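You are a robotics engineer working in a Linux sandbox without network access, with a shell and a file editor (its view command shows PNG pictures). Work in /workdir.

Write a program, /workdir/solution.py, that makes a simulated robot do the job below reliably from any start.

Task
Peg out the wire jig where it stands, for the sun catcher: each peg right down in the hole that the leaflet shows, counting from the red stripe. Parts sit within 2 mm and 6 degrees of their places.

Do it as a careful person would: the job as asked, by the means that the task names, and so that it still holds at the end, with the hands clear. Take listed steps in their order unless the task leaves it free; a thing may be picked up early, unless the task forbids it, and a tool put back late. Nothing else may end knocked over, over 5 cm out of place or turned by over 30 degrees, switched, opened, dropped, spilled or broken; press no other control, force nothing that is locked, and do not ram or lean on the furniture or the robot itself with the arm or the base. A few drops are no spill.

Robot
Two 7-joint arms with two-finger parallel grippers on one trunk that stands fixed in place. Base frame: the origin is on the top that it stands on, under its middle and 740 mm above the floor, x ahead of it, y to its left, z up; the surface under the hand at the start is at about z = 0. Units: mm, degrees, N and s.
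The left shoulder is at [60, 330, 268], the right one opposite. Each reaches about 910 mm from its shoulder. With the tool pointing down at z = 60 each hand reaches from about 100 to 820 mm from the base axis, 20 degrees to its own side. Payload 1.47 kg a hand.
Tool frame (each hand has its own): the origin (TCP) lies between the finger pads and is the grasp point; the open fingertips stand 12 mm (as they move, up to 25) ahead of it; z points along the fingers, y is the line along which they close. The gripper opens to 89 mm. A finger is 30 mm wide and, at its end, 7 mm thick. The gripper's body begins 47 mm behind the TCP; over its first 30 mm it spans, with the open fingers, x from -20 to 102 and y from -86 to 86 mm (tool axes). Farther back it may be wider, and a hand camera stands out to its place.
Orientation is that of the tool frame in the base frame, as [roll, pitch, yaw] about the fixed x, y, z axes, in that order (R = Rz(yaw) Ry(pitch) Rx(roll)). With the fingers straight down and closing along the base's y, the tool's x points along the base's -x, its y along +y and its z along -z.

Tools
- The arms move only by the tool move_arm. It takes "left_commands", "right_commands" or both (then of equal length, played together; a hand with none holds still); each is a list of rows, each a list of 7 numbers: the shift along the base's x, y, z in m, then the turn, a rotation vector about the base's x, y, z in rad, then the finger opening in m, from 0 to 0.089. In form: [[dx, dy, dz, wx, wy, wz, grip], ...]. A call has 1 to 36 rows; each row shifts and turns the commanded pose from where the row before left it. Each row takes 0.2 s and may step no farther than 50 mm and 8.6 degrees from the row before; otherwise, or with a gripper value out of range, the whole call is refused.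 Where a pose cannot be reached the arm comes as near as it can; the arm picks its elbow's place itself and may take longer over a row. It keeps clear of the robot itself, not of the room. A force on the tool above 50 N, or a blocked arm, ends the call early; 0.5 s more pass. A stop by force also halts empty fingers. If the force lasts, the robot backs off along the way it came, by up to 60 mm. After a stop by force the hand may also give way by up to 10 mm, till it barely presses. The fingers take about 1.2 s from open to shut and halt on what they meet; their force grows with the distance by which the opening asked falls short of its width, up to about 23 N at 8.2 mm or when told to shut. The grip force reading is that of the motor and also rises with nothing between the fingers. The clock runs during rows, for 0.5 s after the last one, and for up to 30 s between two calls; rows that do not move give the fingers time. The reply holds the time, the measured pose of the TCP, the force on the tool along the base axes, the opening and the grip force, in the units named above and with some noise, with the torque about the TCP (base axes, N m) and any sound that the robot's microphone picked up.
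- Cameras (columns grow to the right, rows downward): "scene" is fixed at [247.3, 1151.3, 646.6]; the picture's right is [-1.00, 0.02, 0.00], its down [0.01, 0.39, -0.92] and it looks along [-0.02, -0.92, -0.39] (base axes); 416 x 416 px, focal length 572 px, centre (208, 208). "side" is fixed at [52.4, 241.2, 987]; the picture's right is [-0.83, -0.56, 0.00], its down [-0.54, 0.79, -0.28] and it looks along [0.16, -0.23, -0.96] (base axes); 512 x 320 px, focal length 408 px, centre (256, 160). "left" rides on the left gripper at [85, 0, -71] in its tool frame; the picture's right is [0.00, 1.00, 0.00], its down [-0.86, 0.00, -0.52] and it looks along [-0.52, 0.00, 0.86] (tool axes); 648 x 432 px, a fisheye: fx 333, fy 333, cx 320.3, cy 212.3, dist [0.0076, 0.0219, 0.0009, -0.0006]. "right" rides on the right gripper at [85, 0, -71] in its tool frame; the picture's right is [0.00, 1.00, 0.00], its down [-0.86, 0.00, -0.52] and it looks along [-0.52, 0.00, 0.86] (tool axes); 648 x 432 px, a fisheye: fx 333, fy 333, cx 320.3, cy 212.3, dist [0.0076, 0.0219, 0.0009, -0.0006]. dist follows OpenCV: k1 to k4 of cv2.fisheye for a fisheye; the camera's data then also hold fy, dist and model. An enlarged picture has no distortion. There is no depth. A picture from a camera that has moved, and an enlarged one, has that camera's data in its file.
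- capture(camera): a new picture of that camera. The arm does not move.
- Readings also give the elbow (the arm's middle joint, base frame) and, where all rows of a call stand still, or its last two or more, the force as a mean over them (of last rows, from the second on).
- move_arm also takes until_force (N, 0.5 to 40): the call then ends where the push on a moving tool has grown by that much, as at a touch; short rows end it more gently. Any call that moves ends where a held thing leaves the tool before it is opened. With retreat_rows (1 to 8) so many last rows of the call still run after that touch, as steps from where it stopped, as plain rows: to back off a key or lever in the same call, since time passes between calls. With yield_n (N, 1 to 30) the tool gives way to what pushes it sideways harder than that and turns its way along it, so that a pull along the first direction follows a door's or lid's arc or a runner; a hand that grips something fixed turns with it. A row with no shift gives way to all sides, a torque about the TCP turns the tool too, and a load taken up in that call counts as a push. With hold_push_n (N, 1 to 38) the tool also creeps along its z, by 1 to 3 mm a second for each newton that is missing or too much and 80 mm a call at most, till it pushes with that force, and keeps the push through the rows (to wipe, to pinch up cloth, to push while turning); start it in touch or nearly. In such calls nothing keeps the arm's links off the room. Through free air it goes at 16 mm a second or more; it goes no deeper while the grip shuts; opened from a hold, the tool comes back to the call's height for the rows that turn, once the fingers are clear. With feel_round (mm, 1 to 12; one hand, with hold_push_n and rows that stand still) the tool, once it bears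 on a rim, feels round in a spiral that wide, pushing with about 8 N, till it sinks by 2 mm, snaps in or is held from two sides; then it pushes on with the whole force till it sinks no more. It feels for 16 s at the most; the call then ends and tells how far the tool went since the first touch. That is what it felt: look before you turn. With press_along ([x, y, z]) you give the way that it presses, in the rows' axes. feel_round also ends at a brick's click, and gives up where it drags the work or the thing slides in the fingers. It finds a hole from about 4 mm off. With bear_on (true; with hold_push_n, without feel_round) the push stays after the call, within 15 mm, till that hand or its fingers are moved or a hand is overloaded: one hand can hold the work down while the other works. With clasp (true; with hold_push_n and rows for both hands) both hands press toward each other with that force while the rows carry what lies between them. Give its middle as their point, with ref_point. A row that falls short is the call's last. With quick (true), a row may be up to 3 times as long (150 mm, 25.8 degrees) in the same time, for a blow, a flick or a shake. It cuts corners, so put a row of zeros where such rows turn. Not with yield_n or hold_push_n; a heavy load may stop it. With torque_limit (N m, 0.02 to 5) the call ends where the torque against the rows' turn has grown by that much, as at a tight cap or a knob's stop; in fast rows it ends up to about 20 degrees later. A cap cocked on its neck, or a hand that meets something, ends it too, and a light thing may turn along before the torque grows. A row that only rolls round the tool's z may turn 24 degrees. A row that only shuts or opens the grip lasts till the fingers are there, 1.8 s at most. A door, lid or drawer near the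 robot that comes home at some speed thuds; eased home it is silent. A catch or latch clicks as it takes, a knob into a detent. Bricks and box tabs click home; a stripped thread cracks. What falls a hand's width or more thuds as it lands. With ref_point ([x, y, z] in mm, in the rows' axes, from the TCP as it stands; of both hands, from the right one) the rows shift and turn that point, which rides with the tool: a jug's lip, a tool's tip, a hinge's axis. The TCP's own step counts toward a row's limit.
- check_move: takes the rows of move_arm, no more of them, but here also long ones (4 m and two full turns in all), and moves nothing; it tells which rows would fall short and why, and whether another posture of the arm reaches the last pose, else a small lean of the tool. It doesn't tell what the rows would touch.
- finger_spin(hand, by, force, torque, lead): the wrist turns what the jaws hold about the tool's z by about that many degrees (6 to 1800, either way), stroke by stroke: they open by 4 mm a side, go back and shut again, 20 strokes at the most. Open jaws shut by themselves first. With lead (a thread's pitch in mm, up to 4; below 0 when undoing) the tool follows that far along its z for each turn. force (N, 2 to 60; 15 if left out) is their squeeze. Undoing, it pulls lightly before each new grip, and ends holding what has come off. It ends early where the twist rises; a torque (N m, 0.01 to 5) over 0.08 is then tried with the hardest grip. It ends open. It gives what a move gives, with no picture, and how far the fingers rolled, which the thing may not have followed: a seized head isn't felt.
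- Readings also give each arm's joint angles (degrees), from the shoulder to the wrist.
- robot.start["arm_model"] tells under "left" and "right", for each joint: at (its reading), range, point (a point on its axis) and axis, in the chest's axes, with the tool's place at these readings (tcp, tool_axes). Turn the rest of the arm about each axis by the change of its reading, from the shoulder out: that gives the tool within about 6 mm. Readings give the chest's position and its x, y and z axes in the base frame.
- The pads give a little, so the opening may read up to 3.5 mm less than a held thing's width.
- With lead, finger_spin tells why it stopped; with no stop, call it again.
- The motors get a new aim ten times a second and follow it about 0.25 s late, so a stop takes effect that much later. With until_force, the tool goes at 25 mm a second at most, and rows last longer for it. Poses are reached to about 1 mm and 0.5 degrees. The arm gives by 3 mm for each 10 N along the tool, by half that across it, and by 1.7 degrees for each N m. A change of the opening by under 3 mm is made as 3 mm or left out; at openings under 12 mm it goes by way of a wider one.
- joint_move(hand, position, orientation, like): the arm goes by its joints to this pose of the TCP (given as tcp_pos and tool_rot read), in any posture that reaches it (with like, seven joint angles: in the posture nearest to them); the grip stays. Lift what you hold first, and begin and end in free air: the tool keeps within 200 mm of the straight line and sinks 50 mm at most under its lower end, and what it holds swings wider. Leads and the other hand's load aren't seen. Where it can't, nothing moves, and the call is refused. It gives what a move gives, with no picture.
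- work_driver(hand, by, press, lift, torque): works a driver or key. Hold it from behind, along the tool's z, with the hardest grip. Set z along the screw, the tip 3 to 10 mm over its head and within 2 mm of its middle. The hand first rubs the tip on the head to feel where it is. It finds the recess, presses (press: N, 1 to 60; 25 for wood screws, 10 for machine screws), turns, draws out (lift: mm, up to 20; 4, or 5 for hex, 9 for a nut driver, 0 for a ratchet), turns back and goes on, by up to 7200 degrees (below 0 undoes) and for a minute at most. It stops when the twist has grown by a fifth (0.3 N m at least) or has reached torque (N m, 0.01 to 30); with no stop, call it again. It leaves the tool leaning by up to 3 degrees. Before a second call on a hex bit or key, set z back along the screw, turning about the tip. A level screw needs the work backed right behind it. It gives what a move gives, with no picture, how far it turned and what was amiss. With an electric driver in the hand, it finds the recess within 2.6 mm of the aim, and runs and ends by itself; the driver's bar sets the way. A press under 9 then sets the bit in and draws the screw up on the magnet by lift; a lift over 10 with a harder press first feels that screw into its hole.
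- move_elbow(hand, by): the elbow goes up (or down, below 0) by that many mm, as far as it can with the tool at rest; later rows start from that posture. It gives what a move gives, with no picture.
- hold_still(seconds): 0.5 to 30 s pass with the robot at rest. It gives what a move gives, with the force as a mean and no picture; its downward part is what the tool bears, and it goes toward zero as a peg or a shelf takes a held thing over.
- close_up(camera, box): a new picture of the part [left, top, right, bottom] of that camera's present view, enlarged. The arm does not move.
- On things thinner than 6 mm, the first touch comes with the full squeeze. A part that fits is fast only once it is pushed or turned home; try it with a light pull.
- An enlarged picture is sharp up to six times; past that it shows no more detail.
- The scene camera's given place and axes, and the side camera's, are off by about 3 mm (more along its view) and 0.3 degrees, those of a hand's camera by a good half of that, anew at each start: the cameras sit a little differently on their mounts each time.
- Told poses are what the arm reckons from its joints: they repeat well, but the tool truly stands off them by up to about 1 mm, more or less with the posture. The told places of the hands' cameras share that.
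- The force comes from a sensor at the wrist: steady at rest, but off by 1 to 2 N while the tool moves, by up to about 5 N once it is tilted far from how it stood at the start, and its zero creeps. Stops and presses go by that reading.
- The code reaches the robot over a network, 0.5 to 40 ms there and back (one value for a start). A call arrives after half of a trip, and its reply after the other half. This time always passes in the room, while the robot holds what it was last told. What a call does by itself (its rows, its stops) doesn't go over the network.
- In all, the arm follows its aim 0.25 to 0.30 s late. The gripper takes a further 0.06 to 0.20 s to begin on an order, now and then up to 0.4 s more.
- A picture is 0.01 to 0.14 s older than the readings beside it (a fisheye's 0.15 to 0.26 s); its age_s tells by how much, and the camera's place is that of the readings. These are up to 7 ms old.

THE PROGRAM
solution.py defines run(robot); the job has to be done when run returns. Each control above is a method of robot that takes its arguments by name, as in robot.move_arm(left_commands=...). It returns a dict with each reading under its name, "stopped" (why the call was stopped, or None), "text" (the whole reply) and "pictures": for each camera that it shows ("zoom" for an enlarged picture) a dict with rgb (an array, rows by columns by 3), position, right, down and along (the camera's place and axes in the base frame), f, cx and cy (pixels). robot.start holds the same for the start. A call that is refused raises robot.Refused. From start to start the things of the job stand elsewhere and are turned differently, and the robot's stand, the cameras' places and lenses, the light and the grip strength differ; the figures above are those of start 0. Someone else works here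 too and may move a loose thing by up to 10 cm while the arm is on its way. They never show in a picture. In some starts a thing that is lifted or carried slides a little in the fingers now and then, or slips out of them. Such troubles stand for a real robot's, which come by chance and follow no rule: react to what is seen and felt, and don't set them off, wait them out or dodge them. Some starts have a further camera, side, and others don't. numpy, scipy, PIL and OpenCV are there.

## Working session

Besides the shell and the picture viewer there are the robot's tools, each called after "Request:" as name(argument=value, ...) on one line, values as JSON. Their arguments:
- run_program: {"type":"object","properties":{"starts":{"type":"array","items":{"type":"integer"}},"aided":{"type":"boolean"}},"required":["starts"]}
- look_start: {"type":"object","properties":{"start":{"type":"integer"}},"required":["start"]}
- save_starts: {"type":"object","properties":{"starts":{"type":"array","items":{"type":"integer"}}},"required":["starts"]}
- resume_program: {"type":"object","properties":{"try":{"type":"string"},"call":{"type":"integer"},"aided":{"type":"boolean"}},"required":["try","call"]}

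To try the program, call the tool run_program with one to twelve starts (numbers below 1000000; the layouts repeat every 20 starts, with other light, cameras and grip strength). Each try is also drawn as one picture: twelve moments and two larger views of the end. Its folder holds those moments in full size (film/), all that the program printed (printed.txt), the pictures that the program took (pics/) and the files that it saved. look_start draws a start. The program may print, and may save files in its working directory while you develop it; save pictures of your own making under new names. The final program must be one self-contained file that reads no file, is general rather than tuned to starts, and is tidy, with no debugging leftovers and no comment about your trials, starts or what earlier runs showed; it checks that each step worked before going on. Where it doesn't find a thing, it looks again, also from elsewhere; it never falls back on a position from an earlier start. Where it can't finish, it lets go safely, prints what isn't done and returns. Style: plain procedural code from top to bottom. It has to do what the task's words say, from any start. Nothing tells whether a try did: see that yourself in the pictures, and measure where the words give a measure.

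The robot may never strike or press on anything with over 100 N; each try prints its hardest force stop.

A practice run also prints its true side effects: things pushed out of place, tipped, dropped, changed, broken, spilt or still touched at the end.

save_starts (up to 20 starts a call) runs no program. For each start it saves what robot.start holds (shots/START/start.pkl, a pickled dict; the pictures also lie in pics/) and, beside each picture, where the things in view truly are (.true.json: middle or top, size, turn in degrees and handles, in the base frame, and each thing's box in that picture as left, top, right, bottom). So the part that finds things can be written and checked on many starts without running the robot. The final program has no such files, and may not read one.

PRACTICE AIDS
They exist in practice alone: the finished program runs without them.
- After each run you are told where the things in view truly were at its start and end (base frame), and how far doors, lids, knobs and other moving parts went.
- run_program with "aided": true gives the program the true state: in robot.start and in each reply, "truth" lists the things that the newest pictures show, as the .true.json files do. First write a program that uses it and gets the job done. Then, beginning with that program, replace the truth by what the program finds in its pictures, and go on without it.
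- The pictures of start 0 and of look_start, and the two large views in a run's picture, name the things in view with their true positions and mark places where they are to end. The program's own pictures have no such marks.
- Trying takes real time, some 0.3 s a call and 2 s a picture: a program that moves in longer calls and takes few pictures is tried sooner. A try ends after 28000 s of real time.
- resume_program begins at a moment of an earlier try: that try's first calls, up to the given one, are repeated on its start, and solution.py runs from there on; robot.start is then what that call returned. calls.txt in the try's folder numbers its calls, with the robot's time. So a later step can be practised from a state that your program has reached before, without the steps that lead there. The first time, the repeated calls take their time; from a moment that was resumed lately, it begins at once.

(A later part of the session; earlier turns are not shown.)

Request:
run_program(starts=[200,201,202,203,204,205,206,207,208,209])

```text
start 200: the program ran to its end; ended at 579 s after 467 calls; force stops 0; side effects: none; picture: runs/025_start200/film.png
truly, at the start (base frame, mm): large blue peg middle [363.0, 158.0, 28.0], turned 61.0 degrees; large blue peg middle [258.0, -160.0, 30.0], turned -90.0 degrees; medium red peg middle [259.0, 88.0, 20.0], turned -179.0 degrees; medium red peg middle [388.0, -185.0, 12.0], turned -65.0 degrees; small gold peg middle [205.0, 181.0, 28.0], turned 132.0 degrees; small gold peg middle [298.0, 86.0, 28.0], turned -71.0 degrees; small gold peg middle [211.0, -115.0, 28.0], turned -167.0 degrees; small gold peg middle [327.0, -118.0, 28.0], turned 35.0 degrees; jig leaflet middle [537.0, 26.0, 133.0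], turned -92.0 degrees; wire jig middle [280.0, -15.0, 19.0], turned -90.0 degrees; green project board middle [280.0, -15.0, 13.0], turned -90.0 degrees
truly, at the end (base frame, mm): large blue peg middle [261.0, -15.0, 32.0], turned 31.0 degrees; large blue peg middle [299.0, -15.0, 32.0], turned -134.0 degrees; medium red peg middle [280.0, -53.0, 32.0], turned 101.0 degrees; medium red peg middle [280.0, 23.0, 32.0], turned -79.0 degrees; small gold peg middle [337.0, -15.0, 32.0], turned 117.0 degrees; small gold peg middle [242.0, -53.0, 32.0], turned -132.0 degrees; small gold peg middle [223.0, -15.0, 32.0], turned 118.0 degrees; small gold peg middle [242.0, 23.0, 32.0], turned 4.0 degrees; brass wire reel middle [645.0, -395.0, 15.0], turned 90.0 degrees; silver wire reel middle [630.0, -480.0, 15.0], turned 90.0 degrees; steel bench block middle [530.0, -560.0, 10.0], turned 98.0 degrees; green thread cone middle [655.0, 420.0, 38.0], turned 90.0 degrees; orange thread cone middle [640.0, 363.0, 38.0], turned 90.0 degrees; copper wire reel middle [640.0, -565.0, 15.0], turned 90.0 degrees; blue thread cone middle [657.0, 305.0, 38.0], turned 90.0 degrees; jig leaflet middle [537.0, 26.0, 133.0], turned -92.0 degrees
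Done: every peg stands in its hole.

start 201: the program ran to its end; ended at 450 s after 388 calls; force stops 0; side effects: none; picture: runs/025_start201/film.png
truly, at the start (base frame, mm): large blue peg middle [296.0, 135.0, 28.0], turned -105.0 degrees; large blue peg middle [179.0, -175.0, 28.0], turned 37.0 degrees; medium red peg middle [194.0, 118.0, 28.0], turned -25.0 degrees; medium red peg middle [340.0, -182.0, 17.0], turned 74.0 degrees; small gold peg middle [151.0, 135.0, 28.0], turned 41.0 degrees; small gold peg middle [253.0, 80.0, 30.0], turned -90.0 degrees; small gold peg middle [116.0, -152.0, 17.0], turned -176.0 degrees; small gold peg middle [267.0, -168.0, 28.0], turned -177.0 degrees; jig leaflet middle [468.0, -13.0, 133.0], turned -89.0 degrees; wire jig middle [230.0, -65.0, 19.0], turned -90.0 degrees; green project board middle [230.0, -65.0, 13.0], turned -90.0 degrees; orange thread cone middle [590.0, 313.0, 38.0], turned 90.0 degrees; blue thread cone middle [607.0, 255.0, 38.0], turned 90.0 degrees; green thread cone middle [605.0, 370.0, 38.0], turned 90.0 degrees; beeswax cake middle [485.0, 460.0, 7.0], turned 90.0 degrees; ribbon reel middle [580.0, 455.0, 11.0], turned 90.0 degrees
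truly, at the end (base frame, mm): large blue peg middle [249.0, -65.0, 32.0], turned -150.0 degrees; large blue peg middle [211.0, -65.0, 32.0], turned 53.0 degrees; medium red peg middle [230.0, -27.0, 32.0], turned 51.0 degrees; medium red peg middle [230.0, -103.0, 32.0], turned 121.0 degrees; small gold peg middle [287.0, -65.0, 32.0], turned 27.0 degrees; small gold peg middle [192.0, -27.0, 32.0], turned -106.0 degrees; small gold peg middle [173.0, -65.0, 32.0], turned -176.0 degrees; small gold peg middle [192.0, -103.0, 32.0], turned 123.0 degrees; brass wire reel middle [595.0, -445.0, 15.0], turned 90.0 degrees; beeswax cake middle [485.0, 460.0, 7.0], turned 90.0 degrees; ribbon reel middle [580.0, 455.0, 11.0], turned 90.0 degrees; silver wire reel middle [580.0, -530.0, 15.0], turned 90.0 degrees; green thread cone middle [605.0, 370.0, 38.0], turned 90.0 degrees; steel bench block middle [480.0, -610.0, 10.0], turned 98.0 degrees; orange thread cone middle [590.0, 313.0, 38.0], turned 90.0 degrees; copper wire reel middle [590.0, -615.0, 15.0], turned 90.0 degrees
Done: every peg stands in its hole.

start 202: the program ran to its end; ended at 472 s after 383 calls; force stops 0; side effects: none; picture: runs/025_start202/film.png
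truly, at the start (base frame, mm): large blue peg middle [405.0, 202.0, 28.0], turned -170.0 degrees; large blue peg middle [310.0, -22.0, 28.0], turned 113.0 degrees; medium red peg middle [281.0, 300.0, 28.0], turned -36.0 degrees; medium red peg middle [445.0, -3.0, 17.0], turned -13.0 degrees; small gold peg middle [237.0, 277.0, 28.0], turned -168.0 degrees; small gold peg middle [353.0, 230.0, 30.0], turned -90.0 degrees; small gold peg middle [263.0, -60.0, 30.0], turned -90.0 degrees; small gold peg middle [353.0, -60.0, 30.0], turned -90.0 degrees; jig leaflet middle [591.0, 35.0, 133.0], turned -90.0 degrees; wire jig middle [330.0, 85.0, 19.0], turned -90.0 degrees; green project board middle [330.0, 85.0, 13.0], turned -90.0 degrees; beeswax cake middle [585.0, 610.0, 7.0], turned 90.0 degrees; warp roller middle [495.0, -11.0, 702.0], turned -90.0 degrees; orange thread cone middle [690.0, 463.0, 38.0], turned 90.0 degrees; spring comb middle [495.0, 75.0, 710.0], turned -90.0 degrees; green thread cone middle [705.0, 520.0, 38.0], turned 90.0 degrees
truly, at the end (base frame, mm): large blue peg middle [349.0, 85.0, 32.0], turned 175.0 degrees; large blue peg middle [311.0, 85.0, 32.0], turned 128.0 degrees; medium red peg middle [330.0, 123.0, 32.0], turned -125.0 degrees; medium red peg middle [330.0, 47.0, 32.0], turned -28.0 degrees; small gold peg middle [387.0, 85.0, 32.0], turned 132.0 degrees; small gold peg middle [292.0, 123.0, 32.0], turned -62.0 degrees; small gold peg middle [292.0, 47.0, 32.0], turned -135.0 degrees; small gold peg middle [273.0, 86.0, 32.0], turned -75.0 degrees; steel bench block middle [580.0, -460.0, 10.0], turned 98.0 degrees; silver wire reel middle [680.0, -380.0, 15.0], turned 90.0 degrees; copper wire reel middle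 [690.0, -465.0, 15.0], turned 90.0 degrees; brass wire reel middle [695.0, -295.0, 15.0], turned 90.0 degrees
Done: every peg stands in its hole.

start 203: the program ran to its end; ended at 515 s after 438 calls; force stops 0; side effects: none; picture: runs/025_start203/film.png
truly, at the start (base frame, mm): large blue peg middle [497.0, 152.0, 17.0], turned 92.0 degrees; large blue peg middle [308.0, -210.0, 30.0], turned -90.0 degrees; medium red peg middle [307.0, 80.0, 30.0], turned -90.0 degrees; medium red peg middle [424.0, -235.0, 28.0], turned -19.0 degrees; small gold peg middle [256.0, 166.0, 17.0], turned 10.0 degrees; small gold peg middle [331.0, 49.0, 28.0], turned 41.0 degrees; small gold peg middle [263.0, -210.0, 30.0], turned -90.0 degrees; small gold peg middle [353.0, -210.0, 30.0], turned -90.0 degrees; jig leaflet middle [572.0, -135.0, 133.0], turned -86.0 degrees; wire jig middle [330.0, -65.0, 19.0], turned -90.0 degrees; green project board middle [330.0, -65.0, 13.0], turned -90.0 degrees; orange thread cone middle [690.0, 313.0, 38.0], turned 90.0 degrees; blue thread cone middle [707.0, 255.0, 38.0], turned 90.0 degrees; beeswax cake middle [585.0, 460.0, 7.0], turned 90.0 degrees; green thread cone middle [705.0, 370.0, 38.0], turned 90.0 degrees
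truly, at the end (base frame, mm): large blue peg middle [312.0, -64.0, 32.0], turned -109.0 degrees; large blue peg middle [349.0, -65.0, 32.0], turned -60.0 degrees; medium red peg middle [330.0, -102.0, 32.0], turned -105.0 degrees; medium red peg middle [331.0, -27.0, 32.0], turned -63.0 degrees; small gold peg middle [292.0, -102.0, 32.0], turned -52.0 degrees; small gold peg middle [274.0, -64.0, 32.0], turned 41.0 degrees; small gold peg middle [387.0, -65.0, 32.0], turned -74.0 degrees; small gold peg middle [292.0, -26.0, 32.0], turned -45.0 degrees; beeswax cake middle [585.0, 460.0, 7.0], turned 90.0 degrees; jig leaflet middle [572.0, -135.0, 133.0], turned -86.0 degrees; brass wire reel middle [695.0, -445.0, 15.0], turned 90.0 degrees; silver wire reel middle [680.0, -530.0, 15.0], turned 90.0 degrees; ribbon reel middle [680.0, 455.0, 11.0], turned 90.0 degrees; steel bench block middle [580.0, -610.0, 10.0], turned 98.0 degrees; copper wire reel middle [690.0, -615.0, 15.0], turned 90.0 degrees; wire jig middle [330.0, -64.0, 19.0], turned -90.0 degrees
Done: every peg stands in its hole.

start 204: the program ran to its end; ended at 448 s after 379 calls; force stops 0; side effects: none; picture: runs/025_start204/film.png
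truly, at the start (base frame, mm): large blue peg middle [397.0, 130.0, 30.0], turned -90.0 degrees; large blue peg middle [308.0, -160.0, 30.0], turned -90.0 degrees; medium red peg middle [307.0, 99.0, 28.0], turned 147.0 degrees; medium red peg middle [426.0, -232.0, 28.0], turned -49.0 degrees; small gold peg middle [270.0, 101.0, 28.0], turned 81.0 degrees; small gold peg middle [362.0, 95.0, 28.0], turned -28.0 degrees; small gold peg middle [263.0, -160.0, 30.0], turned -90.0 degrees; small gold peg middle [353.0, -160.0, 30.0], turned -90.0 degrees; jig leaflet middle [594.0, -81.0, 133.0], turned -87.0 degrees; wire jig middle [330.0, -15.0, 19.0], turned -90.0 degrees; green project board middle [330.0, -15.0, 13.0], turned -90.0 degrees; brass wire reel middle [695.0, -395.0, 15.0], turned 90.0 degrees
truly, at the end (base frame, mm): large blue peg middle [311.0, -15.0, 32.0], turned -120.0 degrees; large blue peg middle [349.0, -15.0, 32.0], turned -134.0 degrees; medium red peg middle [330.0, -53.0, 32.0], turned -152.0 degrees; medium red peg middle [330.0, 23.0, 32.0], turned 40.0 degrees; small gold peg middle [292.0, 23.0, 32.0], turned -68.0 degrees; small gold peg middle [274.0, -15.0, 32.0], turned -44.0 degrees; small gold peg middle [292.0, -53.0, 32.0], turned -119.0 degrees; small gold peg middle [387.0, -15.0, 32.0], turned -147.0 degrees; beeswax cake middle [585.0, 510.0, 7.0], turned 90.0 degrees; brass wire reel middle [695.0, -395.0, 15.0], turned 90.0 degrees; steel bench block middle [580.0, -560.0, 10.0], turned 98.0 degrees; silver wire reel middle [680.0, -480.0, 15.0], turned 90.0 degrees; ribbon reel middle [680.0, 505.0, 11.0], turned 90.0 degrees; jig leaflet middle [594.0, -81.0, 133.0], turned -87.0 degrees; green thread cone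 middle [705.0, 420.0, 38.0], turned 90.0 degrees; orange thread cone middle [690.0, 363.0, 38.0], turned 90.0 degrees
Done: every peg stands in its hole.

start 205: the program ran to its end; ended at 503 s after 415 calls; force stops 0; side effects: none; picture: runs/025_start205/film.png
truly, at the start (base frame, mm): large blue peg middle [250.0, 202.0, 28.0], turned -109.0 degrees; large blue peg middle [158.0, -160.0, 30.0], turned -90.0 degrees; medium red peg middle [145.0, 181.0, 28.0], turned 61.0 degrees; medium red peg middle [236.0, -125.0, 28.0], turned 168.0 degrees; small gold peg middle [83.0, 140.0, 28.0], turned -7.0 degrees; small gold peg middle [207.0, 159.0, 28.0], turned 84.0 degrees; small gold peg middle [118.0, -179.0, 30.0], turned 8.0 degrees; small gold peg middle [178.0, -124.0, 28.0], turned 87.0 degrees; jig leaflet middle [410.0, -29.0, 133.0], turned -89.0 degrees; beeswax cake middle [435.0, 510.0, 7.0], turned 90.0 degrees; green thread cone middle [555.0, 420.0, 38.0], turned 90.0 degrees; ribbon reel middle [530.0, 505.0, 11.0], turned 90.0 degrees; orange thread cone middle [540.0, 363.0, 38.0], turned 90.0 degrees; blue thread cone middle [557.0, 305.0, 38.0], turned 90.0 degrees; wire jig middle [180.0, -15.0, 19.0], turned -90.0 degrees; green project board middle [180.0, -15.0, 13.0], turned -90.0 degrees
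truly, at the end (base frame, mm): large blue peg middle [199.0, -15.0, 32.0], turned -110.0 degrees; large blue peg middle [161.0, -15.0, 32.0], turned -91.0 degrees; medium red peg middle [180.0, -53.0, 32.0], turned 46.0 degrees; medium red peg middle [180.0, 23.0, 32.0], turned -88.0 degrees; small gold peg middle [123.0, -15.0, 32.0], turned 173.0 degrees; small gold peg middle [142.0, -53.0, 32.0], turned -156.0 degrees; small gold peg middle [237.0, -15.0, 32.0], turned -38.0 degrees; small gold peg middle [142.0, 23.0, 32.0], turned 73.0 degrees; brass wire reel middle [545.0, -395.0, 15.0], turned 90.0 degrees; silver wire reel middle [530.0, -480.0, 15.0], turned 90.0 degrees; beeswax cake middle [435.0, 510.0, 7.0], turned 90.0 degrees; ribbon reel middle [530.0, 505.0, 11.0], turned 90.0 degrees; green thread cone middle [555.0, 420.0, 38.0], turned 90.0 degrees; orange thread cone middle [540.0, 363.0, 38.0], turned 90.0 degrees; steel bench block middle [430.0, -560.0, 10.0], turned 98.0 degrees; copper wire reel middle [540.0, -565.0, 15.0], turned 90.0 degrees
Done: every peg stands in its hole.

start 206: the program ran to its end; ended at 480 s after 402 calls; force stops 0; side effects: none; picture: runs/025_start206/film.png
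truly, at the start (base frame, mm): large blue peg middle [386.0, 144.0, 17.0], turned -167.0 degrees; large blue peg middle [228.0, -73.0, 28.0], turned -15.0 degrees; medium red peg middle [257.0, 180.0, 30.0], turned -90.0 degrees; medium red peg middle [368.0, -150.0, 28.0], turned 144.0 degrees; small gold peg middle [182.0, 234.0, 28.0], turned 159.0 degrees; small gold peg middle [307.0, 152.0, 28.0], turned 171.0 degrees; small gold peg middle [213.0, -110.0, 30.0], turned -90.0 degrees; small gold peg middle [306.0, -81.0, 28.0], turned -96.0 degrees; jig leaflet middle [529.0, 10.0, 133.0], turned -92.0 degrees; wire jig middle [280.0, 35.0, 19.0], turned -90.0 degrees; green project board middle [280.0, 35.0, 13.0], turned -90.0 degrees; beeswax cake middle [535.0, 560.0, 7.0], turned 90.0 degrees; orange thread cone middle [640.0, 413.0, 38.0], turned 90.0 degrees; green thread cone middle [655.0, 470.0, 38.0], turned 90.0 degrees; ribbon reel middle [630.0, 555.0, 11.0], turned 90.0 degrees; blue thread cone middle [657.0, 355.0, 38.0], turned 90.0 degrees
truly, at the end (base frame, mm): large blue peg middle [300.0, 35.0, 32.0], turned 103.0 degrees; large blue peg middle [261.0, 35.0, 32.0], turned -2.0 degrees; medium red peg middle [281.0, 73.0, 32.0], turned -15.0 degrees; medium red peg middle [280.0, -3.0, 32.0], turned 162.0 degrees; small gold peg middle [337.0, 35.0, 32.0], turned 54.0 degrees; small gold peg middle [242.0, 73.0, 32.0], turned 157.0 degrees; small gold peg middle [223.0, 35.0, 32.0], turned -59.0 degrees; small gold peg middle [242.0, -3.0, 32.0], turned -126.0 degrees; beeswax cake middle [535.0, 560.0, 7.0], turned 90.0 degrees; steel bench block middle [530.0, -510.0, 10.0], turned 98.0 degrees; silver wire reel middle [630.0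, -430.0, 15.0], turned 90.0 degrees; brass wire reel middle [645.0, -345.0, 15.0], turned 90.0 degrees; ribbon reel middle [630.0, 555.0, 11.0], turned 90.0 degrees; green thread cone middle [655.0, 470.0, 38.0], turned 90.0 degrees; copper wire reel middle [640.0, -515.0, 15.0], turned 90.0 degrees; orange thread cone middle [640.0, 413.0, 38.0], turned 90.0 degrees
Done: every peg stands in its hole.

start 207: the program ran to its end; ended at 580 s after 467 calls; force stops 0; side effects: none; picture: runs/025_start207/film.png
truly, at the start (base frame, mm): large blue peg middle [368.0, 247.0, 28.0], turned 138.0 degrees; large blue peg middle [258.0, -110.0, 30.0], turned -90.0 degrees; medium red peg middle [282.0, 259.0, 17.0], turned -173.0 degrees; medium red peg middle [384.0, -135.0, 17.0], turned -73.0 degrees; small gold peg middle [201.0, 261.0, 17.0], turned -162.0 degrees; small gold peg middle [302.0, 277.0, 6.0], turned -167.0 degrees; small gold peg middle [176.0, -117.0, 17.0], turned 139.0 degrees; small gold peg middle [303.0, -110.0, 30.0], turned -90.0 degrees; jig leaflet middle [513.0, -48.0, 133.0], turned -90.0 degrees; wire jig middle [280.0, 35.0, 19.0], turned -90.0 degrees; green project board middle [280.0, 35.0, 13.0], turned -90.0 degrees; beeswax cake middle [535.0, 560.0, 7.0], turned 90.0 degrees; orange thread cone middle [640.0, 413.0, 38.0], turned 90.0 degrees; green thread cone middle [655.0, 470.0, 38.0], turned 90.0 degrees; ribbon reel middle [630.0, 555.0, 11.0], turned 90.0 degrees; blue thread cone middle [657.0, 355.0, 38.0], turned 90.0 degrees
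truly, at the end (base frame, mm): large blue peg middle [299.0, 35.0, 32.0], turned 33.0 degrees; large blue peg middle [261.0, 35.0, 32.0], turned -75.0 degrees; medium red peg middle [280.0, 73.0, 32.0], turned 97.0 degrees; medium red peg middle [280.0, -3.0, 32.0], turned -162.0 degrees; small gold peg middle [242.0, -3.0, 32.0], turned 134.0 degrees; small gold peg middle [337.0, 35.0, 32.0], turned 168.0 degrees; small gold peg middle [242.0, 73.0, 32.0], turned 124.0 degrees; small gold peg middle [223.0, 35.0, 32.0], turned -75.0 degrees; beeswax cake middle [535.0, 560.0, 7.0], turned 90.0 degrees; steel bench block middle [530.0, -510.0, 10.0], turned 98.0 degrees; silver wire reel middle [630.0, -430.0, 15.0], turned 90.0 degrees; brass wire reel middle [645.0, -345.0, 15.0], turned 90.0 degrees; ribbon reel middle [630.0, 555.0, 11.0], turned 90.0 degrees; green thread cone middle [655.0, 470.0, 38.0], turned 90.0 degrees; copper wire reel middle [640.0, -515.0, 15.0], turned 90.0 degrees; orange thread cone middle [640.0, 413.0, 38.0], turned 90.0 degrees
Done: every peg stands in its hole.

start 208: the program ran to its end; ended at 566 s after 465 calls; force stops 0; side effects: none; picture: runs/025_start208/film.png
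truly, at the start (base frame, mm): large blue peg middle [411.0, 274.0, 17.0], turned -97.0 degrees; large blue peg middle [307.0, -160.0, 30.0], turned -90.0 degrees; medium red peg middle [278.0, 201.0, 28.0], turned -75.0 degrees; medium red peg middle [469.0, -148.0, 9.0], turned -92.0 degrees; small gold peg middle [262.0, 130.0, 30.0], turned -90.0 degrees; small gold peg middle [337.0, 100.0, 28.0], turned -170.0 degrees; small gold peg middle [237.0, -139.0, 28.0], turned -172.0 degrees; small gold peg middle [374.0, -126.0, 28.0], turned -77.0 degrees; wire jig middle [330.0, -15.0, 19.0], turned -90.0 degrees; jig leaflet middle [592.0, -96.0, 133.0], turned -90.0 degrees; green project board middle [330.0, -15.0, 13.0], turned -90.0 degrees; orange thread cone middle [690.0, 363.0, 38.0], turned 90.0 degrees; blue thread cone middle [707.0, 305.0, 38.0], turned 90.0 degrees; beeswax cake middle [585.0, 510.0, 7.0], turned 90.0 degrees; green thread cone middle [705.0, 420.0, 38.0], turned 90.0 degrees; ribbon reel middle [680.0, 505.0, 11.0], turned 90.0 degrees
truly, at the end (base frame, mm): large blue peg middle [312.0, -15.0, 32.0], turned -39.0 degrees; large blue peg middle [350.0, -15.0, 32.0], turned -45.0 degrees; medium red peg middle [331.0, 23.0, 32.0], turned 180.0 degrees; medium red peg middle [330.0, -53.0, 32.0], turned -78.0 degrees; small gold peg middle [387.0, -16.0, 32.0], turned -165.0 degrees; small gold peg middle [273.0, -15.0, 32.0], turned 175.0 degrees; small gold peg middle [292.0, -54.0, 32.0], turned 144.0 degrees; small gold peg middle [292.0, 23.0, 32.0], turned -63.0 degrees; beeswax cake middle [585.0, 510.0, 7.0], turned 90.0 degrees; brass wire reel middle [695.0, -395.0, 15.0], turned 90.0 degrees; steel bench block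 middle [580.0, -560.0, 10.0], turned 98.0 degrees; silver wire reel middle [680.0, -480.0, 15.0], turned 90.0 degrees; jig leaflet middle [592.0, -96.0, 133.0], turned -90.0 degrees; ribbon reel middle [680.0, 505.0, 11.0], turned 90.0 degrees; green thread cone middle [705.0, 420.0, 38.0], turned 90.0 degrees; orange thread cone middle [690.0, 363.0, 38.0], turned 90.0 degrees
Done: every peg stands in its hole.

start 209: the program ran to its end; ended at 451 s after 392 calls; force stops 0; side effects: none; picture: runs/025_start209/film.png
truly, at the start (base frame, mm): large blue peg middle [428.0, 150.0, 28.0], turned 137.0 degrees; large blue peg middle [309.0, -76.0, 28.0], turned -70.0 degrees; medium red peg middle [307.0, 180.0, 30.0], turned -90.0 degrees; medium red peg middle [418.0, -68.0, 28.0], turned -23.0 degrees; small gold peg middle [220.0, 179.0, 17.0], turned 18.0 degrees; small gold peg middle [352.0, 180.0, 30.0], turned -90.0 degrees; small gold peg middle [260.0, -130.0, 30.0], turned 75.0 degrees; small gold peg middle [348.0, -133.0, 28.0], turned -75.0 degrees; jig leaflet middle [588.0, -32.0, 133.0], turned -82.0 degrees; wire jig middle [330.0, 35.0, 19.0], turned -90.0 degrees; green project board middle [330.0, 35.0, 13.0], turned -90.0 degrees; orange thread cone middle [690.0, 413.0, 38.0], turned 90.0 degrees; beeswax cake middle [585.0, 560.0, 7.0], turned 90.0 degrees; blue thread cone middle [707.0, 355.0, 38.0], turned 90.0 degrees; green thread cone middle [705.0, 470.0, 38.0], turned 90.0 degrees; ribbon reel middle [680.0, 555.0, 11.0], turned 90.0 degrees
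truly, at the end (base frame, mm): large blue peg middle [311.0, 35.0, 32.0], turned 107.0 degrees; large blue peg middle [349.0, 35.0, 32.0], turned -161.0 degrees; medium red peg middle [331.0, 73.0, 32.0], turned -45.0 degrees; medium red peg middle [330.0, -3.0, 32.0], turned -23.0 degrees; small gold peg middle [387.0, 35.0, 32.0], turned 18.0 degrees; small gold peg middle [292.0, -3.0, 32.0], turned -165.0 degrees; small gold peg middle [273.0, 35.0, 32.0], turned 91.0 degrees; small gold peg middle [292.0, 73.0, 32.0], turned 150.0 degrees; steel bench block middle [580.0, -510.0, 10.0], turned 98.0 degrees; beeswax cake middle [585.0, 560.0, 7.0], turned 90.0 degrees; silver wire reel middle [680.0, -430.0, 15.0], turned 90.0 degrees; brass wire reel middle [695.0, -345.0, 15.0], turned 90.0 degrees; ribbon reel middle [680.0, 555.0, 11.0], turned 90.0 degrees; copper wire reel middle [690.0, -515.0, 15.0], turned 90.0 degrees; orange thread cone middle [690.0, 413.0, 38.0], turned 90.0 degrees; blue thread cone middle [707.0, 355.0, 38.0], turned 90.0 degrees
Done: every peg stands in its hole.
```

Request:
run_program(starts=[5010,17031,40252,123453,77774,250015,333336,604417,812398,999999])

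```text
start 5010: the program ran to its end; ended at 461 s after 394 calls; force stops 0; side effects: none; picture: runs/026_start5010/film.png
truly, at the start (base frame, mm): large blue peg middle [304.0, 131.0, 28.0], turned 118.0 degrees; large blue peg middle [208.0, -210.0, 30.0], turned -90.0 degrees; medium red peg middle [208.0, 80.0, 30.0], turned -90.0 degrees; medium red peg middle [271.0, -172.0, 28.0], turned -170.0 degrees; small gold peg middle [159.0, 159.0, 17.0], turned 72.0 degrees; small gold peg middle [253.0, 80.0, 30.0], turned -90.0 degrees; small gold peg middle [118.0, -222.0, 17.0], turned 28.0 degrees; small gold peg middle [253.0, -210.0, 30.0], turned -90.0 degrees; jig leaflet middle [483.0, -54.0, 133.0], turned -96.0 degrees; blue thread cone middle [607.0, 255.0, 38.0], turned 90.0 degrees; orange thread cone middle [590.0, 313.0, 38.0], turned 90.0 degrees; wire jig middle [230.0, -65.0, 19.0], turned -90.0 degrees; green thread cone middle [605.0, 370.0, 38.0], turned 90.0 degrees; green project board middle [230.0, -65.0, 13.0], turned -90.0 degrees; beeswax cake middle [485.0, 460.0, 7.0], turned 90.0 degrees; ribbon reel middle [580.0, 455.0, 11.0], turned 90.0 degrees
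truly, at the end (base frame, mm): large blue peg middle [211.0, -65.0, 32.0], turned 91.0 degrees; large blue peg middle [249.0, -66.0, 32.0], turned -135.0 degrees; medium red peg middle [230.0, -27.0, 32.0], turned -15.0 degrees; medium red peg middle [230.0, -103.0, 32.0], turned -155.0 degrees; small gold peg middle [287.0, -65.0, 32.0], turned 42.0 degrees; small gold peg middle [173.0, -66.0, 32.0], turned -104.0 degrees; small gold peg middle [192.0, -103.0, 32.0], turned 28.0 degrees; small gold peg middle [192.0, -27.0, 32.0], turned 165.0 degrees; brass wire reel middle [595.0, -445.0, 15.0], turned 90.0 degrees; beeswax cake middle [485.0, 460.0, 7.0], turned 90.0 degrees; silver wire reel middle [580.0, -530.0, 15.0], turned 90.0 degrees; green thread cone middle [605.0, 370.0, 38.0], turned 90.0 degrees; steel bench block middle [480.0, -610.0, 10.0], turned 98.0 degrees; orange thread cone middle [590.0, 313.0, 38.0], turned 90.0 degrees; copper wire reel middle [590.0, -615.0, 15.0], turned 90.0 degrees; jig leaflet middle [483.0, -54.0, 133.0], turned -96.0 degrees
Done: every peg stands in its hole.

start 17031: the program ran to its end; ended at 527 s after 440 calls; force stops 0; side effects: none; picture: runs/026_start17031/film.png
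truly, at the start (base frame, mm): large blue peg middle [495.0, 92.0, 17.0], turned 146.0 degrees; large blue peg middle [308.0, -260.0, 30.0], turned -90.0 degrees; medium red peg middle [283.0, -9.0, 28.0], turned 1.0 degrees; medium red peg middle [398.0, -260.0, 30.0], turned -90.0 degrees; small gold peg middle [262.0, 30.0, 30.0], turned -90.0 degrees; small gold peg middle [338.0, -10.0, 17.0], turned -179.0 degrees; small gold peg middle [263.0, -260.0, 30.0], turned -90.0 degrees; small gold peg middle [352.0, -232.0, 28.0], turned 170.0 degrees; jig leaflet middle [591.0, -175.0, 133.0], turned -97.0 degrees; wire jig middle [330.0, -115.0, 19.0], turned -90.0 degrees; green project board middle [330.0, -115.0, 13.0], turned -90.0 degrees
truly, at the end (base frame, mm): large blue peg middle [312.0, -115.0, 32.0], turned 49.0 degrees; large blue peg middle [349.0, -115.0, 32.0], turned -59.0 degrees; medium red peg middle [331.0, -153.0, 32.0], turned -14.0 degrees; medium red peg middle [331.0, -77.0, 32.0], turned -135.0 degrees; small gold peg middle [293.0, -153.0, 32.0], turned -135.0 degrees; small gold peg middle [273.0, -115.0, 32.0], turned -94.0 degrees; small gold peg middle [293.0, -77.0, 32.0], turned -45.0 degrees; small gold peg middle [387.0, -115.0, 32.0], turned 124.0 degrees; jig leaflet middle [591.0, -175.0, 133.0], turned -97.0 degrees; beeswax cake middle [585.0, 410.0, 7.0], turned 90.0 degrees; brass wire reel middle [695.0, -495.0, 15.0], turned 90.0 degrees; ribbon reel middle [680.0, 405.0, 11.0], turned 90.0 degrees; silver wire reel middle [680.0, -580.0, 15.0], turned 90.0 degrees; wire jig middle [330.0, -115.0, 19.0], turned -90.0 degrees; steel bench block middle [580.0, -660.0, 10.0], turned 98.0 degrees; green project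 board middle [330.0, -115.0, 13.0], turned -90.0 degrees
Done: every peg stands in its hole.

start 40252: the program ran to its end; ended at 521 s after 427 calls; force stops 0; side effects: none; picture: runs/026_start40252/film.png
truly, at the start (base frame, mm): large blue peg middle [440.0, 182.0, 17.0], turned 89.0 degrees; large blue peg middle [309.0, -117.0, 23.0], turned 1.0 degrees; medium red peg middle [304.0, 170.0, 28.0], turned 95.0 degrees; medium red peg middle [439.0, -89.0, 17.0], turned 151.0 degrees; small gold peg middle [226.0, 181.0, 17.0], turned 140.0 degrees; small gold peg middle [352.0, 130.0, 30.0], turned -90.0 degrees; small gold peg middle [262.0, -160.0, 30.0], turned -90.0 degrees; small gold peg middle [352.0, -160.0, 30.0], turned -90.0 degrees; beeswax cake middle [585.0, 510.0, 7.0], turned 90.0 degrees; jig leaflet middle [587.0, -45.0, 133.0], turned -89.0 degrees; wire jig middle [330.0, -15.0, 19.0], turned -90.0 degrees; orange thread cone middle [690.0, 363.0, 38.0], turned 90.0 degrees; green project board middle [330.0, -15.0, 13.0], turned -90.0 degrees; green thread cone middle [705.0, 420.0, 38.0], turned 90.0 degrees; blue thread cone middle [707.0, 305.0, 38.0], turned 90.0 degrees; ribbon reel middle [680.0, 505.0, 11.0], turned 90.0 degrees
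truly, at the end (base frame, mm): large blue peg middle [311.0, -15.0, 32.0], turned 59.0 degrees; large blue peg middle [350.0, -15.0, 32.0], turned -101.0 degrees; medium red peg middle [330.0, 24.0, 32.0], turned 5.0 degrees; medium red peg middle [331.0, -53.0, 32.0], turned 91.0 degrees; small gold peg middle [293.0, -53.0, 32.0], turned 65.0 degrees; small gold peg middle [292.0, 23.0, 32.0], turned -60.0 degrees; small gold peg middle [387.0, -15.0, 32.0], turned -133.0 degrees; small gold peg middle [273.0, -15.0, 32.0], turned -60.0 degrees; brass wire reel middle [695.0, -395.0, 15.0], turned 90.0 degrees; steel bench block middle [580.0, -560.0, 10.0], turned 98.0 degrees; silver wire reel middle [680.0, -480.0, 15.0], turned 90.0 degrees; green thread cone middle [705.0, 420.0, 38.0], turned 90.0 degrees; orange thread cone middle [690.0, 363.0, 38.0], turned 90.0 degrees; copper wire reel middle [690.0, -565.0, 15.0], turned 90.0 degrees; jig leaflet middle [587.0, -45.0, 133.0], turned -89.0 degrees; blue thread cone middle [707.0, 305.0, 38.0], turned 90.0 degrees
Done: every peg stands in its hole.

start 123453: the program ran to its end; ended at 465 s after 389 calls; force stops 0; side effects: none; picture: runs/026_start123453/film.png
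truly, at the start (base frame, mm): large blue peg middle [314.0, 201.0, 28.0], turned -55.0 degrees; large blue peg middle [208.0, -160.0, 30.0], turned -90.0 degrees; medium red peg middle [188.0, 89.0, 28.0], turned 38.0 degrees; medium red peg middle [339.0, -166.0, 17.0], turned 106.0 degrees; small gold peg middle [147.0, 178.0, 28.0], turned 83.0 degrees; small gold peg middle [270.0, 86.0, 28.0], turned -79.0 degrees; small gold peg middle [131.0, -136.0, 28.0], turned -30.0 degrees; small gold peg middle [235.0, -125.0, 28.0], turned 98.0 degrees; jig leaflet middle [488.0, -65.0, 133.0], turned -86.0 degrees; orange thread cone middle [590.0, 363.0, 38.0], turned 90.0 degrees; blue thread cone middle [607.0, 305.0, 38.0], turned 90.0 degrees; green thread cone middle [605.0, 420.0, 38.0], turned 90.0 degrees; beeswax cake middle [485.0, 510.0, 7.0], turned 90.0 degrees; wire jig middle [230.0, -15.0, 19.0], turned -90.0 degrees; green project board middle [230.0, -15.0, 13.0], turned -90.0 degrees; ribbon reel middle [580.0, 505.0, 11.0], turned 90.0 degrees
truly, at the end (base frame, mm): large blue peg middle [249.0, -15.0, 32.0], turned -130.0 degrees; large blue peg middle [211.0, -15.0, 32.0], turned -75.0 degrees; medium red peg middle [230.0, 23.0, 32.0], turned 39.0 degrees; medium red peg middle [230.0, -53.0, 32.0], turned -164.0 degrees; small gold peg middle [287.0, -15.0, 32.0], turned 67.0 degrees; small gold peg middle [192.0, 23.0, 32.0], turned 161.0 degrees; small gold peg middle [173.0, -15.0, 32.0], turned 15.0 degrees; small gold peg middle [192.0, -53.0, 32.0], turned 38.0 degrees; brass wire reel middle [595.0, -395.0, 15.0], turned 90.0 degrees; silver wire reel middle [580.0, -480.0, 15.0], turned 90.0 degrees; ribbon reel middle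 [580.0, 505.0, 11.0], turned 90.0 degrees; green thread cone middle [605.0, 420.0, 38.0], turned 90.0 degrees; steel bench block middle [480.0, -560.0, 10.0], turned 98.0 degrees; orange thread cone middle [590.0, 363.0, 38.0], turned 90.0 degrees; copper wire reel middle [590.0, -565.0, 15.0], turned 90.0 degrees; jig leaflet middle [488.0, -65.0, 133.0], turned -86.0 degrees
Done: every peg stands in its hole.

start 77774: the program ran to its end; ended at 478 s after 385 calls; force stops 0; side effects: none; picture: runs/026_start77774/film.png
truly, at the start (base frame, mm): large blue peg middle [436.0, 227.0, 17.0], turned 117.0 degrees; large blue peg middle [308.0, -60.0, 30.0], turned -90.0 degrees; medium red peg middle [289.0, 309.0, 17.0], turned -163.0 degrees; medium red peg middle [444.0, -53.0, 17.0], turned -17.0 degrees; small gold peg middle [238.0, 285.0, 28.0], turned -116.0 degrees; small gold peg middle [392.0, 192.0, 28.0], turned 89.0 degrees; small gold peg middle [243.0, -80.0, 30.0], turned 167.0 degrees; small gold peg middle [331.0, -22.0, 28.0], turned -142.0 degrees; jig leaflet middle [578.0, 54.0, 133.0], turned -86.0 degrees; wire jig middle [330.0, 85.0, 19.0], turned -90.0 degrees; green project board middle [330.0, 85.0, 13.0], turned -90.0 degrees; beeswax cake middle [585.0, 610.0, 7.0], turned 90.0 degrees; orange thread cone middle [690.0, 463.0, 38.0], turned 90.0 degrees
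truly, at the end (base frame, mm): large blue peg middle [349.0, 85.0, 32.0], turned 102.0 degrees; large blue peg middle [312.0, 85.0, 32.0], turned -74.0 degrees; medium red peg middle [330.0, 124.0, 32.0], turned 106.0 degrees; medium red peg middle [330.0, 48.0, 32.0], turned 74.0 degrees; small gold peg middle [387.0, 86.0, 32.0], turned -176.0 degrees; small gold peg middle [292.0, 124.0, 32.0], turned 149.0 degrees; small gold peg middle [292.0, 47.0, 32.0], turned 125.0 degrees; small gold peg middle [273.0, 85.0, 32.0], turned -143.0 degrees; steel bench block middle [580.0, -460.0, 10.0], turned 98.0 degrees; beeswax cake middle [585.0, 610.0, 7.0], turned 90.0 degrees; silver wire reel middle [680.0, -380.0, 15.0], turned 90.0 degrees; copper wire reel middle [690.0, -465.0, 15.0], turned 90.0 degrees; brass wire reel middle [695.0, -295.0, 15.0], turned 90.0 degrees; orange thread cone middle [690.0, 463.0, 38.0], turned 90.0 degrees; green thread cone middle [705.0, 520.0, 38.0], turned 90.0 degrees; ribbon reel middle [680.0, 605.0, 11.0], turned 90.0 degrees
Done: every peg stands in its hole.

start 250015: the program ran to its end; ended at 468 s after 390 calls; force stops 0; side effects: none; picture: runs/026_start250015/film.png
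truly, at the start (base frame, mm): large blue peg middle [412.0, 230.0, 28.0], turned 22.0 degrees; large blue peg middle [308.0, -110.0, 30.0], turned -90.0 degrees; medium red peg middle [294.0, 150.0, 28.0], turned 88.0 degrees; medium red peg middle [379.0, -145.0, 28.0], turned -80.0 degrees; small gold peg middle [217.0, 237.0, 17.0], turned 18.0 degrees; small gold peg middle [339.0, 149.0, 28.0], turned 93.0 degrees; small gold peg middle [216.0, -107.0, 17.0], turned -169.0 degrees; small gold peg middle [353.0, -110.0, 30.0], turned -90.0 degrees; jig leaflet middle [561.0, 47.0, 133.0], turned -92.0 degrees; wire jig middle [330.0, 35.0, 19.0], turned -90.0 degrees; green project board middle [330.0, 35.0, 13.0], turned -90.0 degrees; beeswax cake middle [585.0, 560.0, 7.0], turned 90.0 degrees; orange thread cone middle [690.0, 413.0, 38.0], turned 90.0 degrees; green thread cone middle [705.0, 470.0, 38.0], turned 90.0 degrees; blue thread cone middle [707.0, 355.0, 38.0], turned 90.0 degrees; ribbon reel middle [680.0, 555.0, 11.0], turned 90.0 degrees
truly, at the end (base frame, mm): large blue peg middle [311.0, 35.0, 32.0], turned -8.0 degrees; large blue peg middle [349.0, 35.0, 32.0], turned -120.0 degrees; medium red peg middle [330.0, -3.0, 32.0], turned 58.0 degrees; medium red peg middle [330.0, 73.0, 32.0], turned 10.0 degrees; small gold peg middle [387.0, 35.0, 32.0], turned 15.0 degrees; small gold peg middle [292.0, -3.0, 32.0], turned 3.0 degrees; small gold peg middle [273.0, 35.0, 32.0], turned -155.0 degrees; small gold peg middle [292.0, 73.0, 32.0], turned -44.0 degrees; steel bench block middle [580.0, -510.0, 10.0], turned 98.0 degrees; silver wire reel middle [680.0, -430.0, 15.0], turned 90.0 degrees; brass wire reel middle [695.0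, -345.0, 15.0], turned 90.0 degrees; copper wire reel middle [690.0, -515.0, 15.0], turned 90.0 degrees; orange thread cone middle [690.0, 413.0, 38.0], turned 90.0 degrees; blue thread cone middle [707.0, 355.0, 38.0], turned 90.0 degrees
Done: every peg stands in its hole.

start 333336: the program ran to its end; ended at 488 s after 416 calls; force stops 0; side effects: none; picture: runs/026_start333336/film.png
truly, at the start (base frame, mm): large blue peg middle [349.0, 198.0, 28.0], turned -123.0 degrees; large blue peg middle [258.0, -160.0, 30.0], turned -90.0 degrees; medium red peg middle [257.0, 104.0, 28.0], turned -134.0 degrees; medium red peg middle [348.0, -160.0, 30.0], turned -90.0 degrees; small gold peg middle [166.0, 197.0, 17.0], turned -110.0 degrees; small gold peg middle [292.0, 194.0, 28.0], turned -60.0 degrees; small gold peg middle [213.0, -160.0, 30.0], turned -90.0 degrees; small gold peg middle [303.0, -160.0, 30.0], turned -90.0 degrees; jig leaflet middle [528.0, 18.0, 133.0], turned -97.0 degrees; wire jig middle [280.0, -15.0, 19.0], turned -90.0 degrees; green project board middle [280.0, -15.0, 13.0], turned -90.0 degrees; orange thread cone middle [640.0, 363.0, 38.0], turned 90.0 degrees; blue thread cone middle [657.0, 305.0, 38.0], turned 90.0 degrees; green thread cone middle [655.0, 420.0, 38.0], turned 90.0 degrees; beeswax cake middle [535.0, 510.0, 7.0], turned 90.0 degrees; ribbon reel middle [630.0, 505.0, 11.0], turned 90.0 degrees
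truly, at the end (base frame, mm): large blue peg middle [299.0, -16.0, 32.0], turned 178.0 degrees; large blue peg middle [261.0, -16.0, 32.0], turned -66.0 degrees; medium red peg middle [280.0, -53.0, 32.0], turned -149.0 degrees; medium red peg middle [280.0, 22.0, 32.0], turned -15.0 degrees; small gold peg middle [337.0, -16.0, 32.0], turned -110.0 degrees; small gold peg middle [242.0, 22.0, 32.0], turned -93.0 degrees; small gold peg middle [223.0, -16.0, 32.0], turned -90.0 degrees; small gold peg middle [243.0, -54.0, 32.0], turned -135.0 degrees; beeswax cake middle [535.0, 510.0, 7.0], turned 90.0 degrees; brass wire reel middle [645.0, -395.0, 15.0], turned 90.0 degrees; silver wire reel middle [630.0, -480.0, 15.0], turned 90.0 degrees; steel bench block middle [530.0, -560.0, 10.0], turned 98.0 degrees; ribbon reel middle [630.0, 505.0, 11.0], turned 90.0 degrees; green thread cone middle [655.0, 420.0, 38.0], turned 90.0 degrees; orange thread cone middle [640.0, 363.0, 38.0], turned 90.0 degrees; copper wire reel middle [640.0, -565.0, 15.0], turned 90.0 degrees
Done: every peg stands in its hole.

start 604417: the program ran to its end; ended at 500 s after 410 calls; force stops 0; side effects: none; picture: runs/026_start604417/film.png
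truly, at the start (base frame, mm): large blue peg middle [336.0, 184.0, 17.0], turned 89.0 degrees; large blue peg middle [207.0, -160.0, 30.0], turned -90.0 degrees; medium red peg middle [187.0, 161.0, 28.0], turned -146.0 degrees; medium red peg middle [306.0, -205.0, 28.0], turned 44.0 degrees; small gold peg middle [125.0, 157.0, 17.0], turned 136.0 degrees; small gold peg middle [247.0, 97.0, 28.0], turned 113.0 degrees; small gold peg middle [118.0, -175.0, 17.0], turned -67.0 degrees; small gold peg middle [253.0, -160.0, 30.0], turned -90.0 degrees; jig leaflet middle [491.0, 28.0, 133.0], turned -86.0 degrees; green thread cone middle [605.0, 420.0, 38.0], turned 90.0 degrees; beeswax cake middle [485.0, 510.0, 7.0], turned 90.0 degrees; orange thread cone middle [590.0, 363.0, 38.0], turned 90.0 degrees; ribbon reel middle [580.0, 505.0, 11.0], turned 90.0 degrees; blue thread cone middle [607.0, 305.0, 38.0], turned 90.0 degrees; wire jig middle [230.0, -15.0, 19.0], turned -90.0 degrees; green project board middle [230.0, -15.0, 13.0], turned -90.0 degrees
truly, at the end (base frame, mm): large blue peg middle [250.0, -15.0, 32.0], turned 45.0 degrees; large blue peg middle [211.0, -15.0, 32.0], turned -90.0 degrees; medium red peg middle [230.0, 23.0, 32.0], turned 123.0 degrees; medium red peg middle [230.0, -53.0, 32.0], turned 12.0 degrees; small gold peg middle [192.0, -53.0, 32.0], turned 33.0 degrees; small gold peg middle [173.0, -15.0, 32.0], turned 113.0 degrees; small gold peg middle [287.0, -15.0, 32.0], turned -52.0 degrees; small gold peg middle [192.0, 23.0, 32.0], turned -15.0 degrees; brass wire reel middle [595.0, -395.0, 15.0], turned 90.0 degrees; beeswax cake middle [485.0, 510.0, 7.0], turned 90.0 degrees; silver wire reel middle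 [580.0, -480.0, 15.0], turned 90.0 degrees; ribbon reel middle [580.0, 505.0, 11.0], turned 90.0 degrees; green thread cone middle [605.0, 420.0, 38.0], turned 90.0 degrees; steel bench block middle [480.0, -560.0, 10.0], turned 98.0 degrees; orange thread cone middle [590.0, 363.0, 38.0], turned 90.0 degrees; copper wire reel middle [590.0, -565.0, 15.0], turned 90.0 degrees
Done: every peg stands in its hole.

start 812398: the program ran to its end; ended at 469 s after 414 calls; force stops 0; side effects: none; picture: runs/026_start812398/film.png
truly, at the start (base frame, mm): large blue peg middle [398.0, 82.0, 28.0], turned 68.0 degrees; large blue peg middle [308.0, -260.0, 30.0], turned -90.0 degrees; medium red peg middle [300.0, 101.0, 28.0], turned 118.0 degrees; medium red peg middle [398.0, -260.0, 30.0], turned -90.0 degrees; small gold peg middle [255.0, 53.0, 28.0], turned 6.0 degrees; small gold peg middle [353.0, 50.0, 30.0], turned 151.0 degrees; small gold peg middle [221.0, -242.0, 17.0], turned 103.0 degrees; small gold peg middle [353.0, -260.0, 30.0], turned -90.0 degrees; jig leaflet middle [593.0, -132.0, 133.0], turned -88.0 degrees; wire jig middle [330.0, -115.0, 19.0], turned -90.0 degrees; green project board middle [330.0, -115.0, 13.0], turned -90.0 degrees
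truly, at the end (base frame, mm): large blue peg middle [311.0, -115.0, 32.0], turned 38.0 degrees; large blue peg middle [349.0, -115.0, 32.0], turned -120.0 degrees; medium red peg middle [330.0, -153.0, 32.0], turned 103.0 degrees; medium red peg middle [330.0, -77.0, 32.0], turned -45.0 degrees; small gold peg middle [273.0, -115.0, 32.0], turned -8.0 degrees; small gold peg middle [292.0, -153.0, 32.0], turned 77.0 degrees; small gold peg middle [387.0, -115.0, 32.0], turned 119.0 degrees; small gold peg middle [292.0, -77.0, 32.0], turned -16.0 degrees; jig leaflet middle [593.0, -132.0, 133.0], turned -88.0 degrees; beeswax cake middle [585.0, 410.0, 7.0], turned 90.0 degrees; brass wire reel middle [695.0, -495.0, 15.0], turned 90.0 degrees; ribbon reel middle [680.0, 405.0, 11.0], turned 90.0 degrees; silver wire reel middle [680.0, -580.0, 15.0], turned 90.0 degrees; wire jig middle [330.0, -115.0, 19.0], turned -90.0 degrees; green project board middle [330.0, -115.0, 13.0], turned -90.0 degrees; steel bench block middle [580.0, -660.0, 10.0], turned 98.0 degrees
Done: every peg stands in its hole.

start 999999: the program ran to its end; ended at 460 s after 386 calls; force stops 0; side effects: none; picture: runs/026_start999999/film.png
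truly, at the start (base frame, mm): large blue peg middle [428.0, 44.0, 28.0], turned 165.0 degrees; large blue peg middle [308.0, -210.0, 30.0], turned -90.0 degrees; medium red peg middle [296.0, 151.0, 28.0], turned -141.0 degrees; medium red peg middle [437.0, -193.0, 17.0], turned 48.0 degrees; small gold peg middle [230.0, 168.0, 17.0], turned 39.0 degrees; small gold peg middle [364.0, 43.0, 28.0], turned 39.0 degrees; small gold peg middle [239.0, -208.0, 30.0], turned -168.0 degrees; small gold peg middle [353.0, -210.0, 30.0], turned -90.0 degrees; wire jig middle [330.0, -65.0, 19.0], turned -90.0 degrees; jig leaflet middle [592.0, -76.0, 133.0], turned -98.0 degrees; green project board middle [330.0, -65.0, 13.0], turned -90.0 degrees; teal project board middle [580.0, 140.0, 692.0], turned -90.0 degrees; orange thread cone middle [690.0, 313.0, 38.0], turned 90.0 degrees; blue thread cone middle [707.0, 255.0, 38.0], turned 90.0 degrees; beeswax cake middle [585.0, 460.0, 7.0], turned 90.0 degrees; green thread cone middle [705.0, 370.0, 38.0], turned 90.0 degrees
truly, at the end (base frame, mm): large blue peg middle [311.0, -65.0, 32.0], turned 151.0 degrees; large blue peg middle [349.0, -65.0, 32.0], turned -120.0 degrees; medium red peg middle [330.0, -103.0, 32.0], turned -171.0 degrees; medium red peg middle [330.0, -27.0, 32.0], turned 94.0 degrees; small gold peg middle [387.0, -65.0, 32.0], turned 23.0 degrees; small gold peg middle [273.0, -65.0, 32.0], turned -36.0 degrees; small gold peg middle [292.0, -103.0, 32.0], turned 148.0 degrees; small gold peg middle [292.0, -27.0, 32.0], turned -74.0 degrees; brass wire reel middle [695.0, -445.0, 15.0], turned 90.0 degrees; silver wire reel middle [680.0, -530.0, 15.0], turned 90.0 degrees; steel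 bench block middle [580.0, -610.0, 10.0], turned 98.0 degrees; jig leaflet middle [592.0, -76.0, 133.0], turned -98.0 degrees; green thread cone middle [705.0, 370.0, 38.0], turned 90.0 degrees; orange thread cone middle [690.0, 313.0, 38.0], turned 90.0 degrees; copper wire reel middle [690.0, -615.0, 15.0], turned 90.0 degrees; wire jig middle [330.0, -65.0, 19.0], turned -90.0 degrees
Done: every peg stands in its hole.
```

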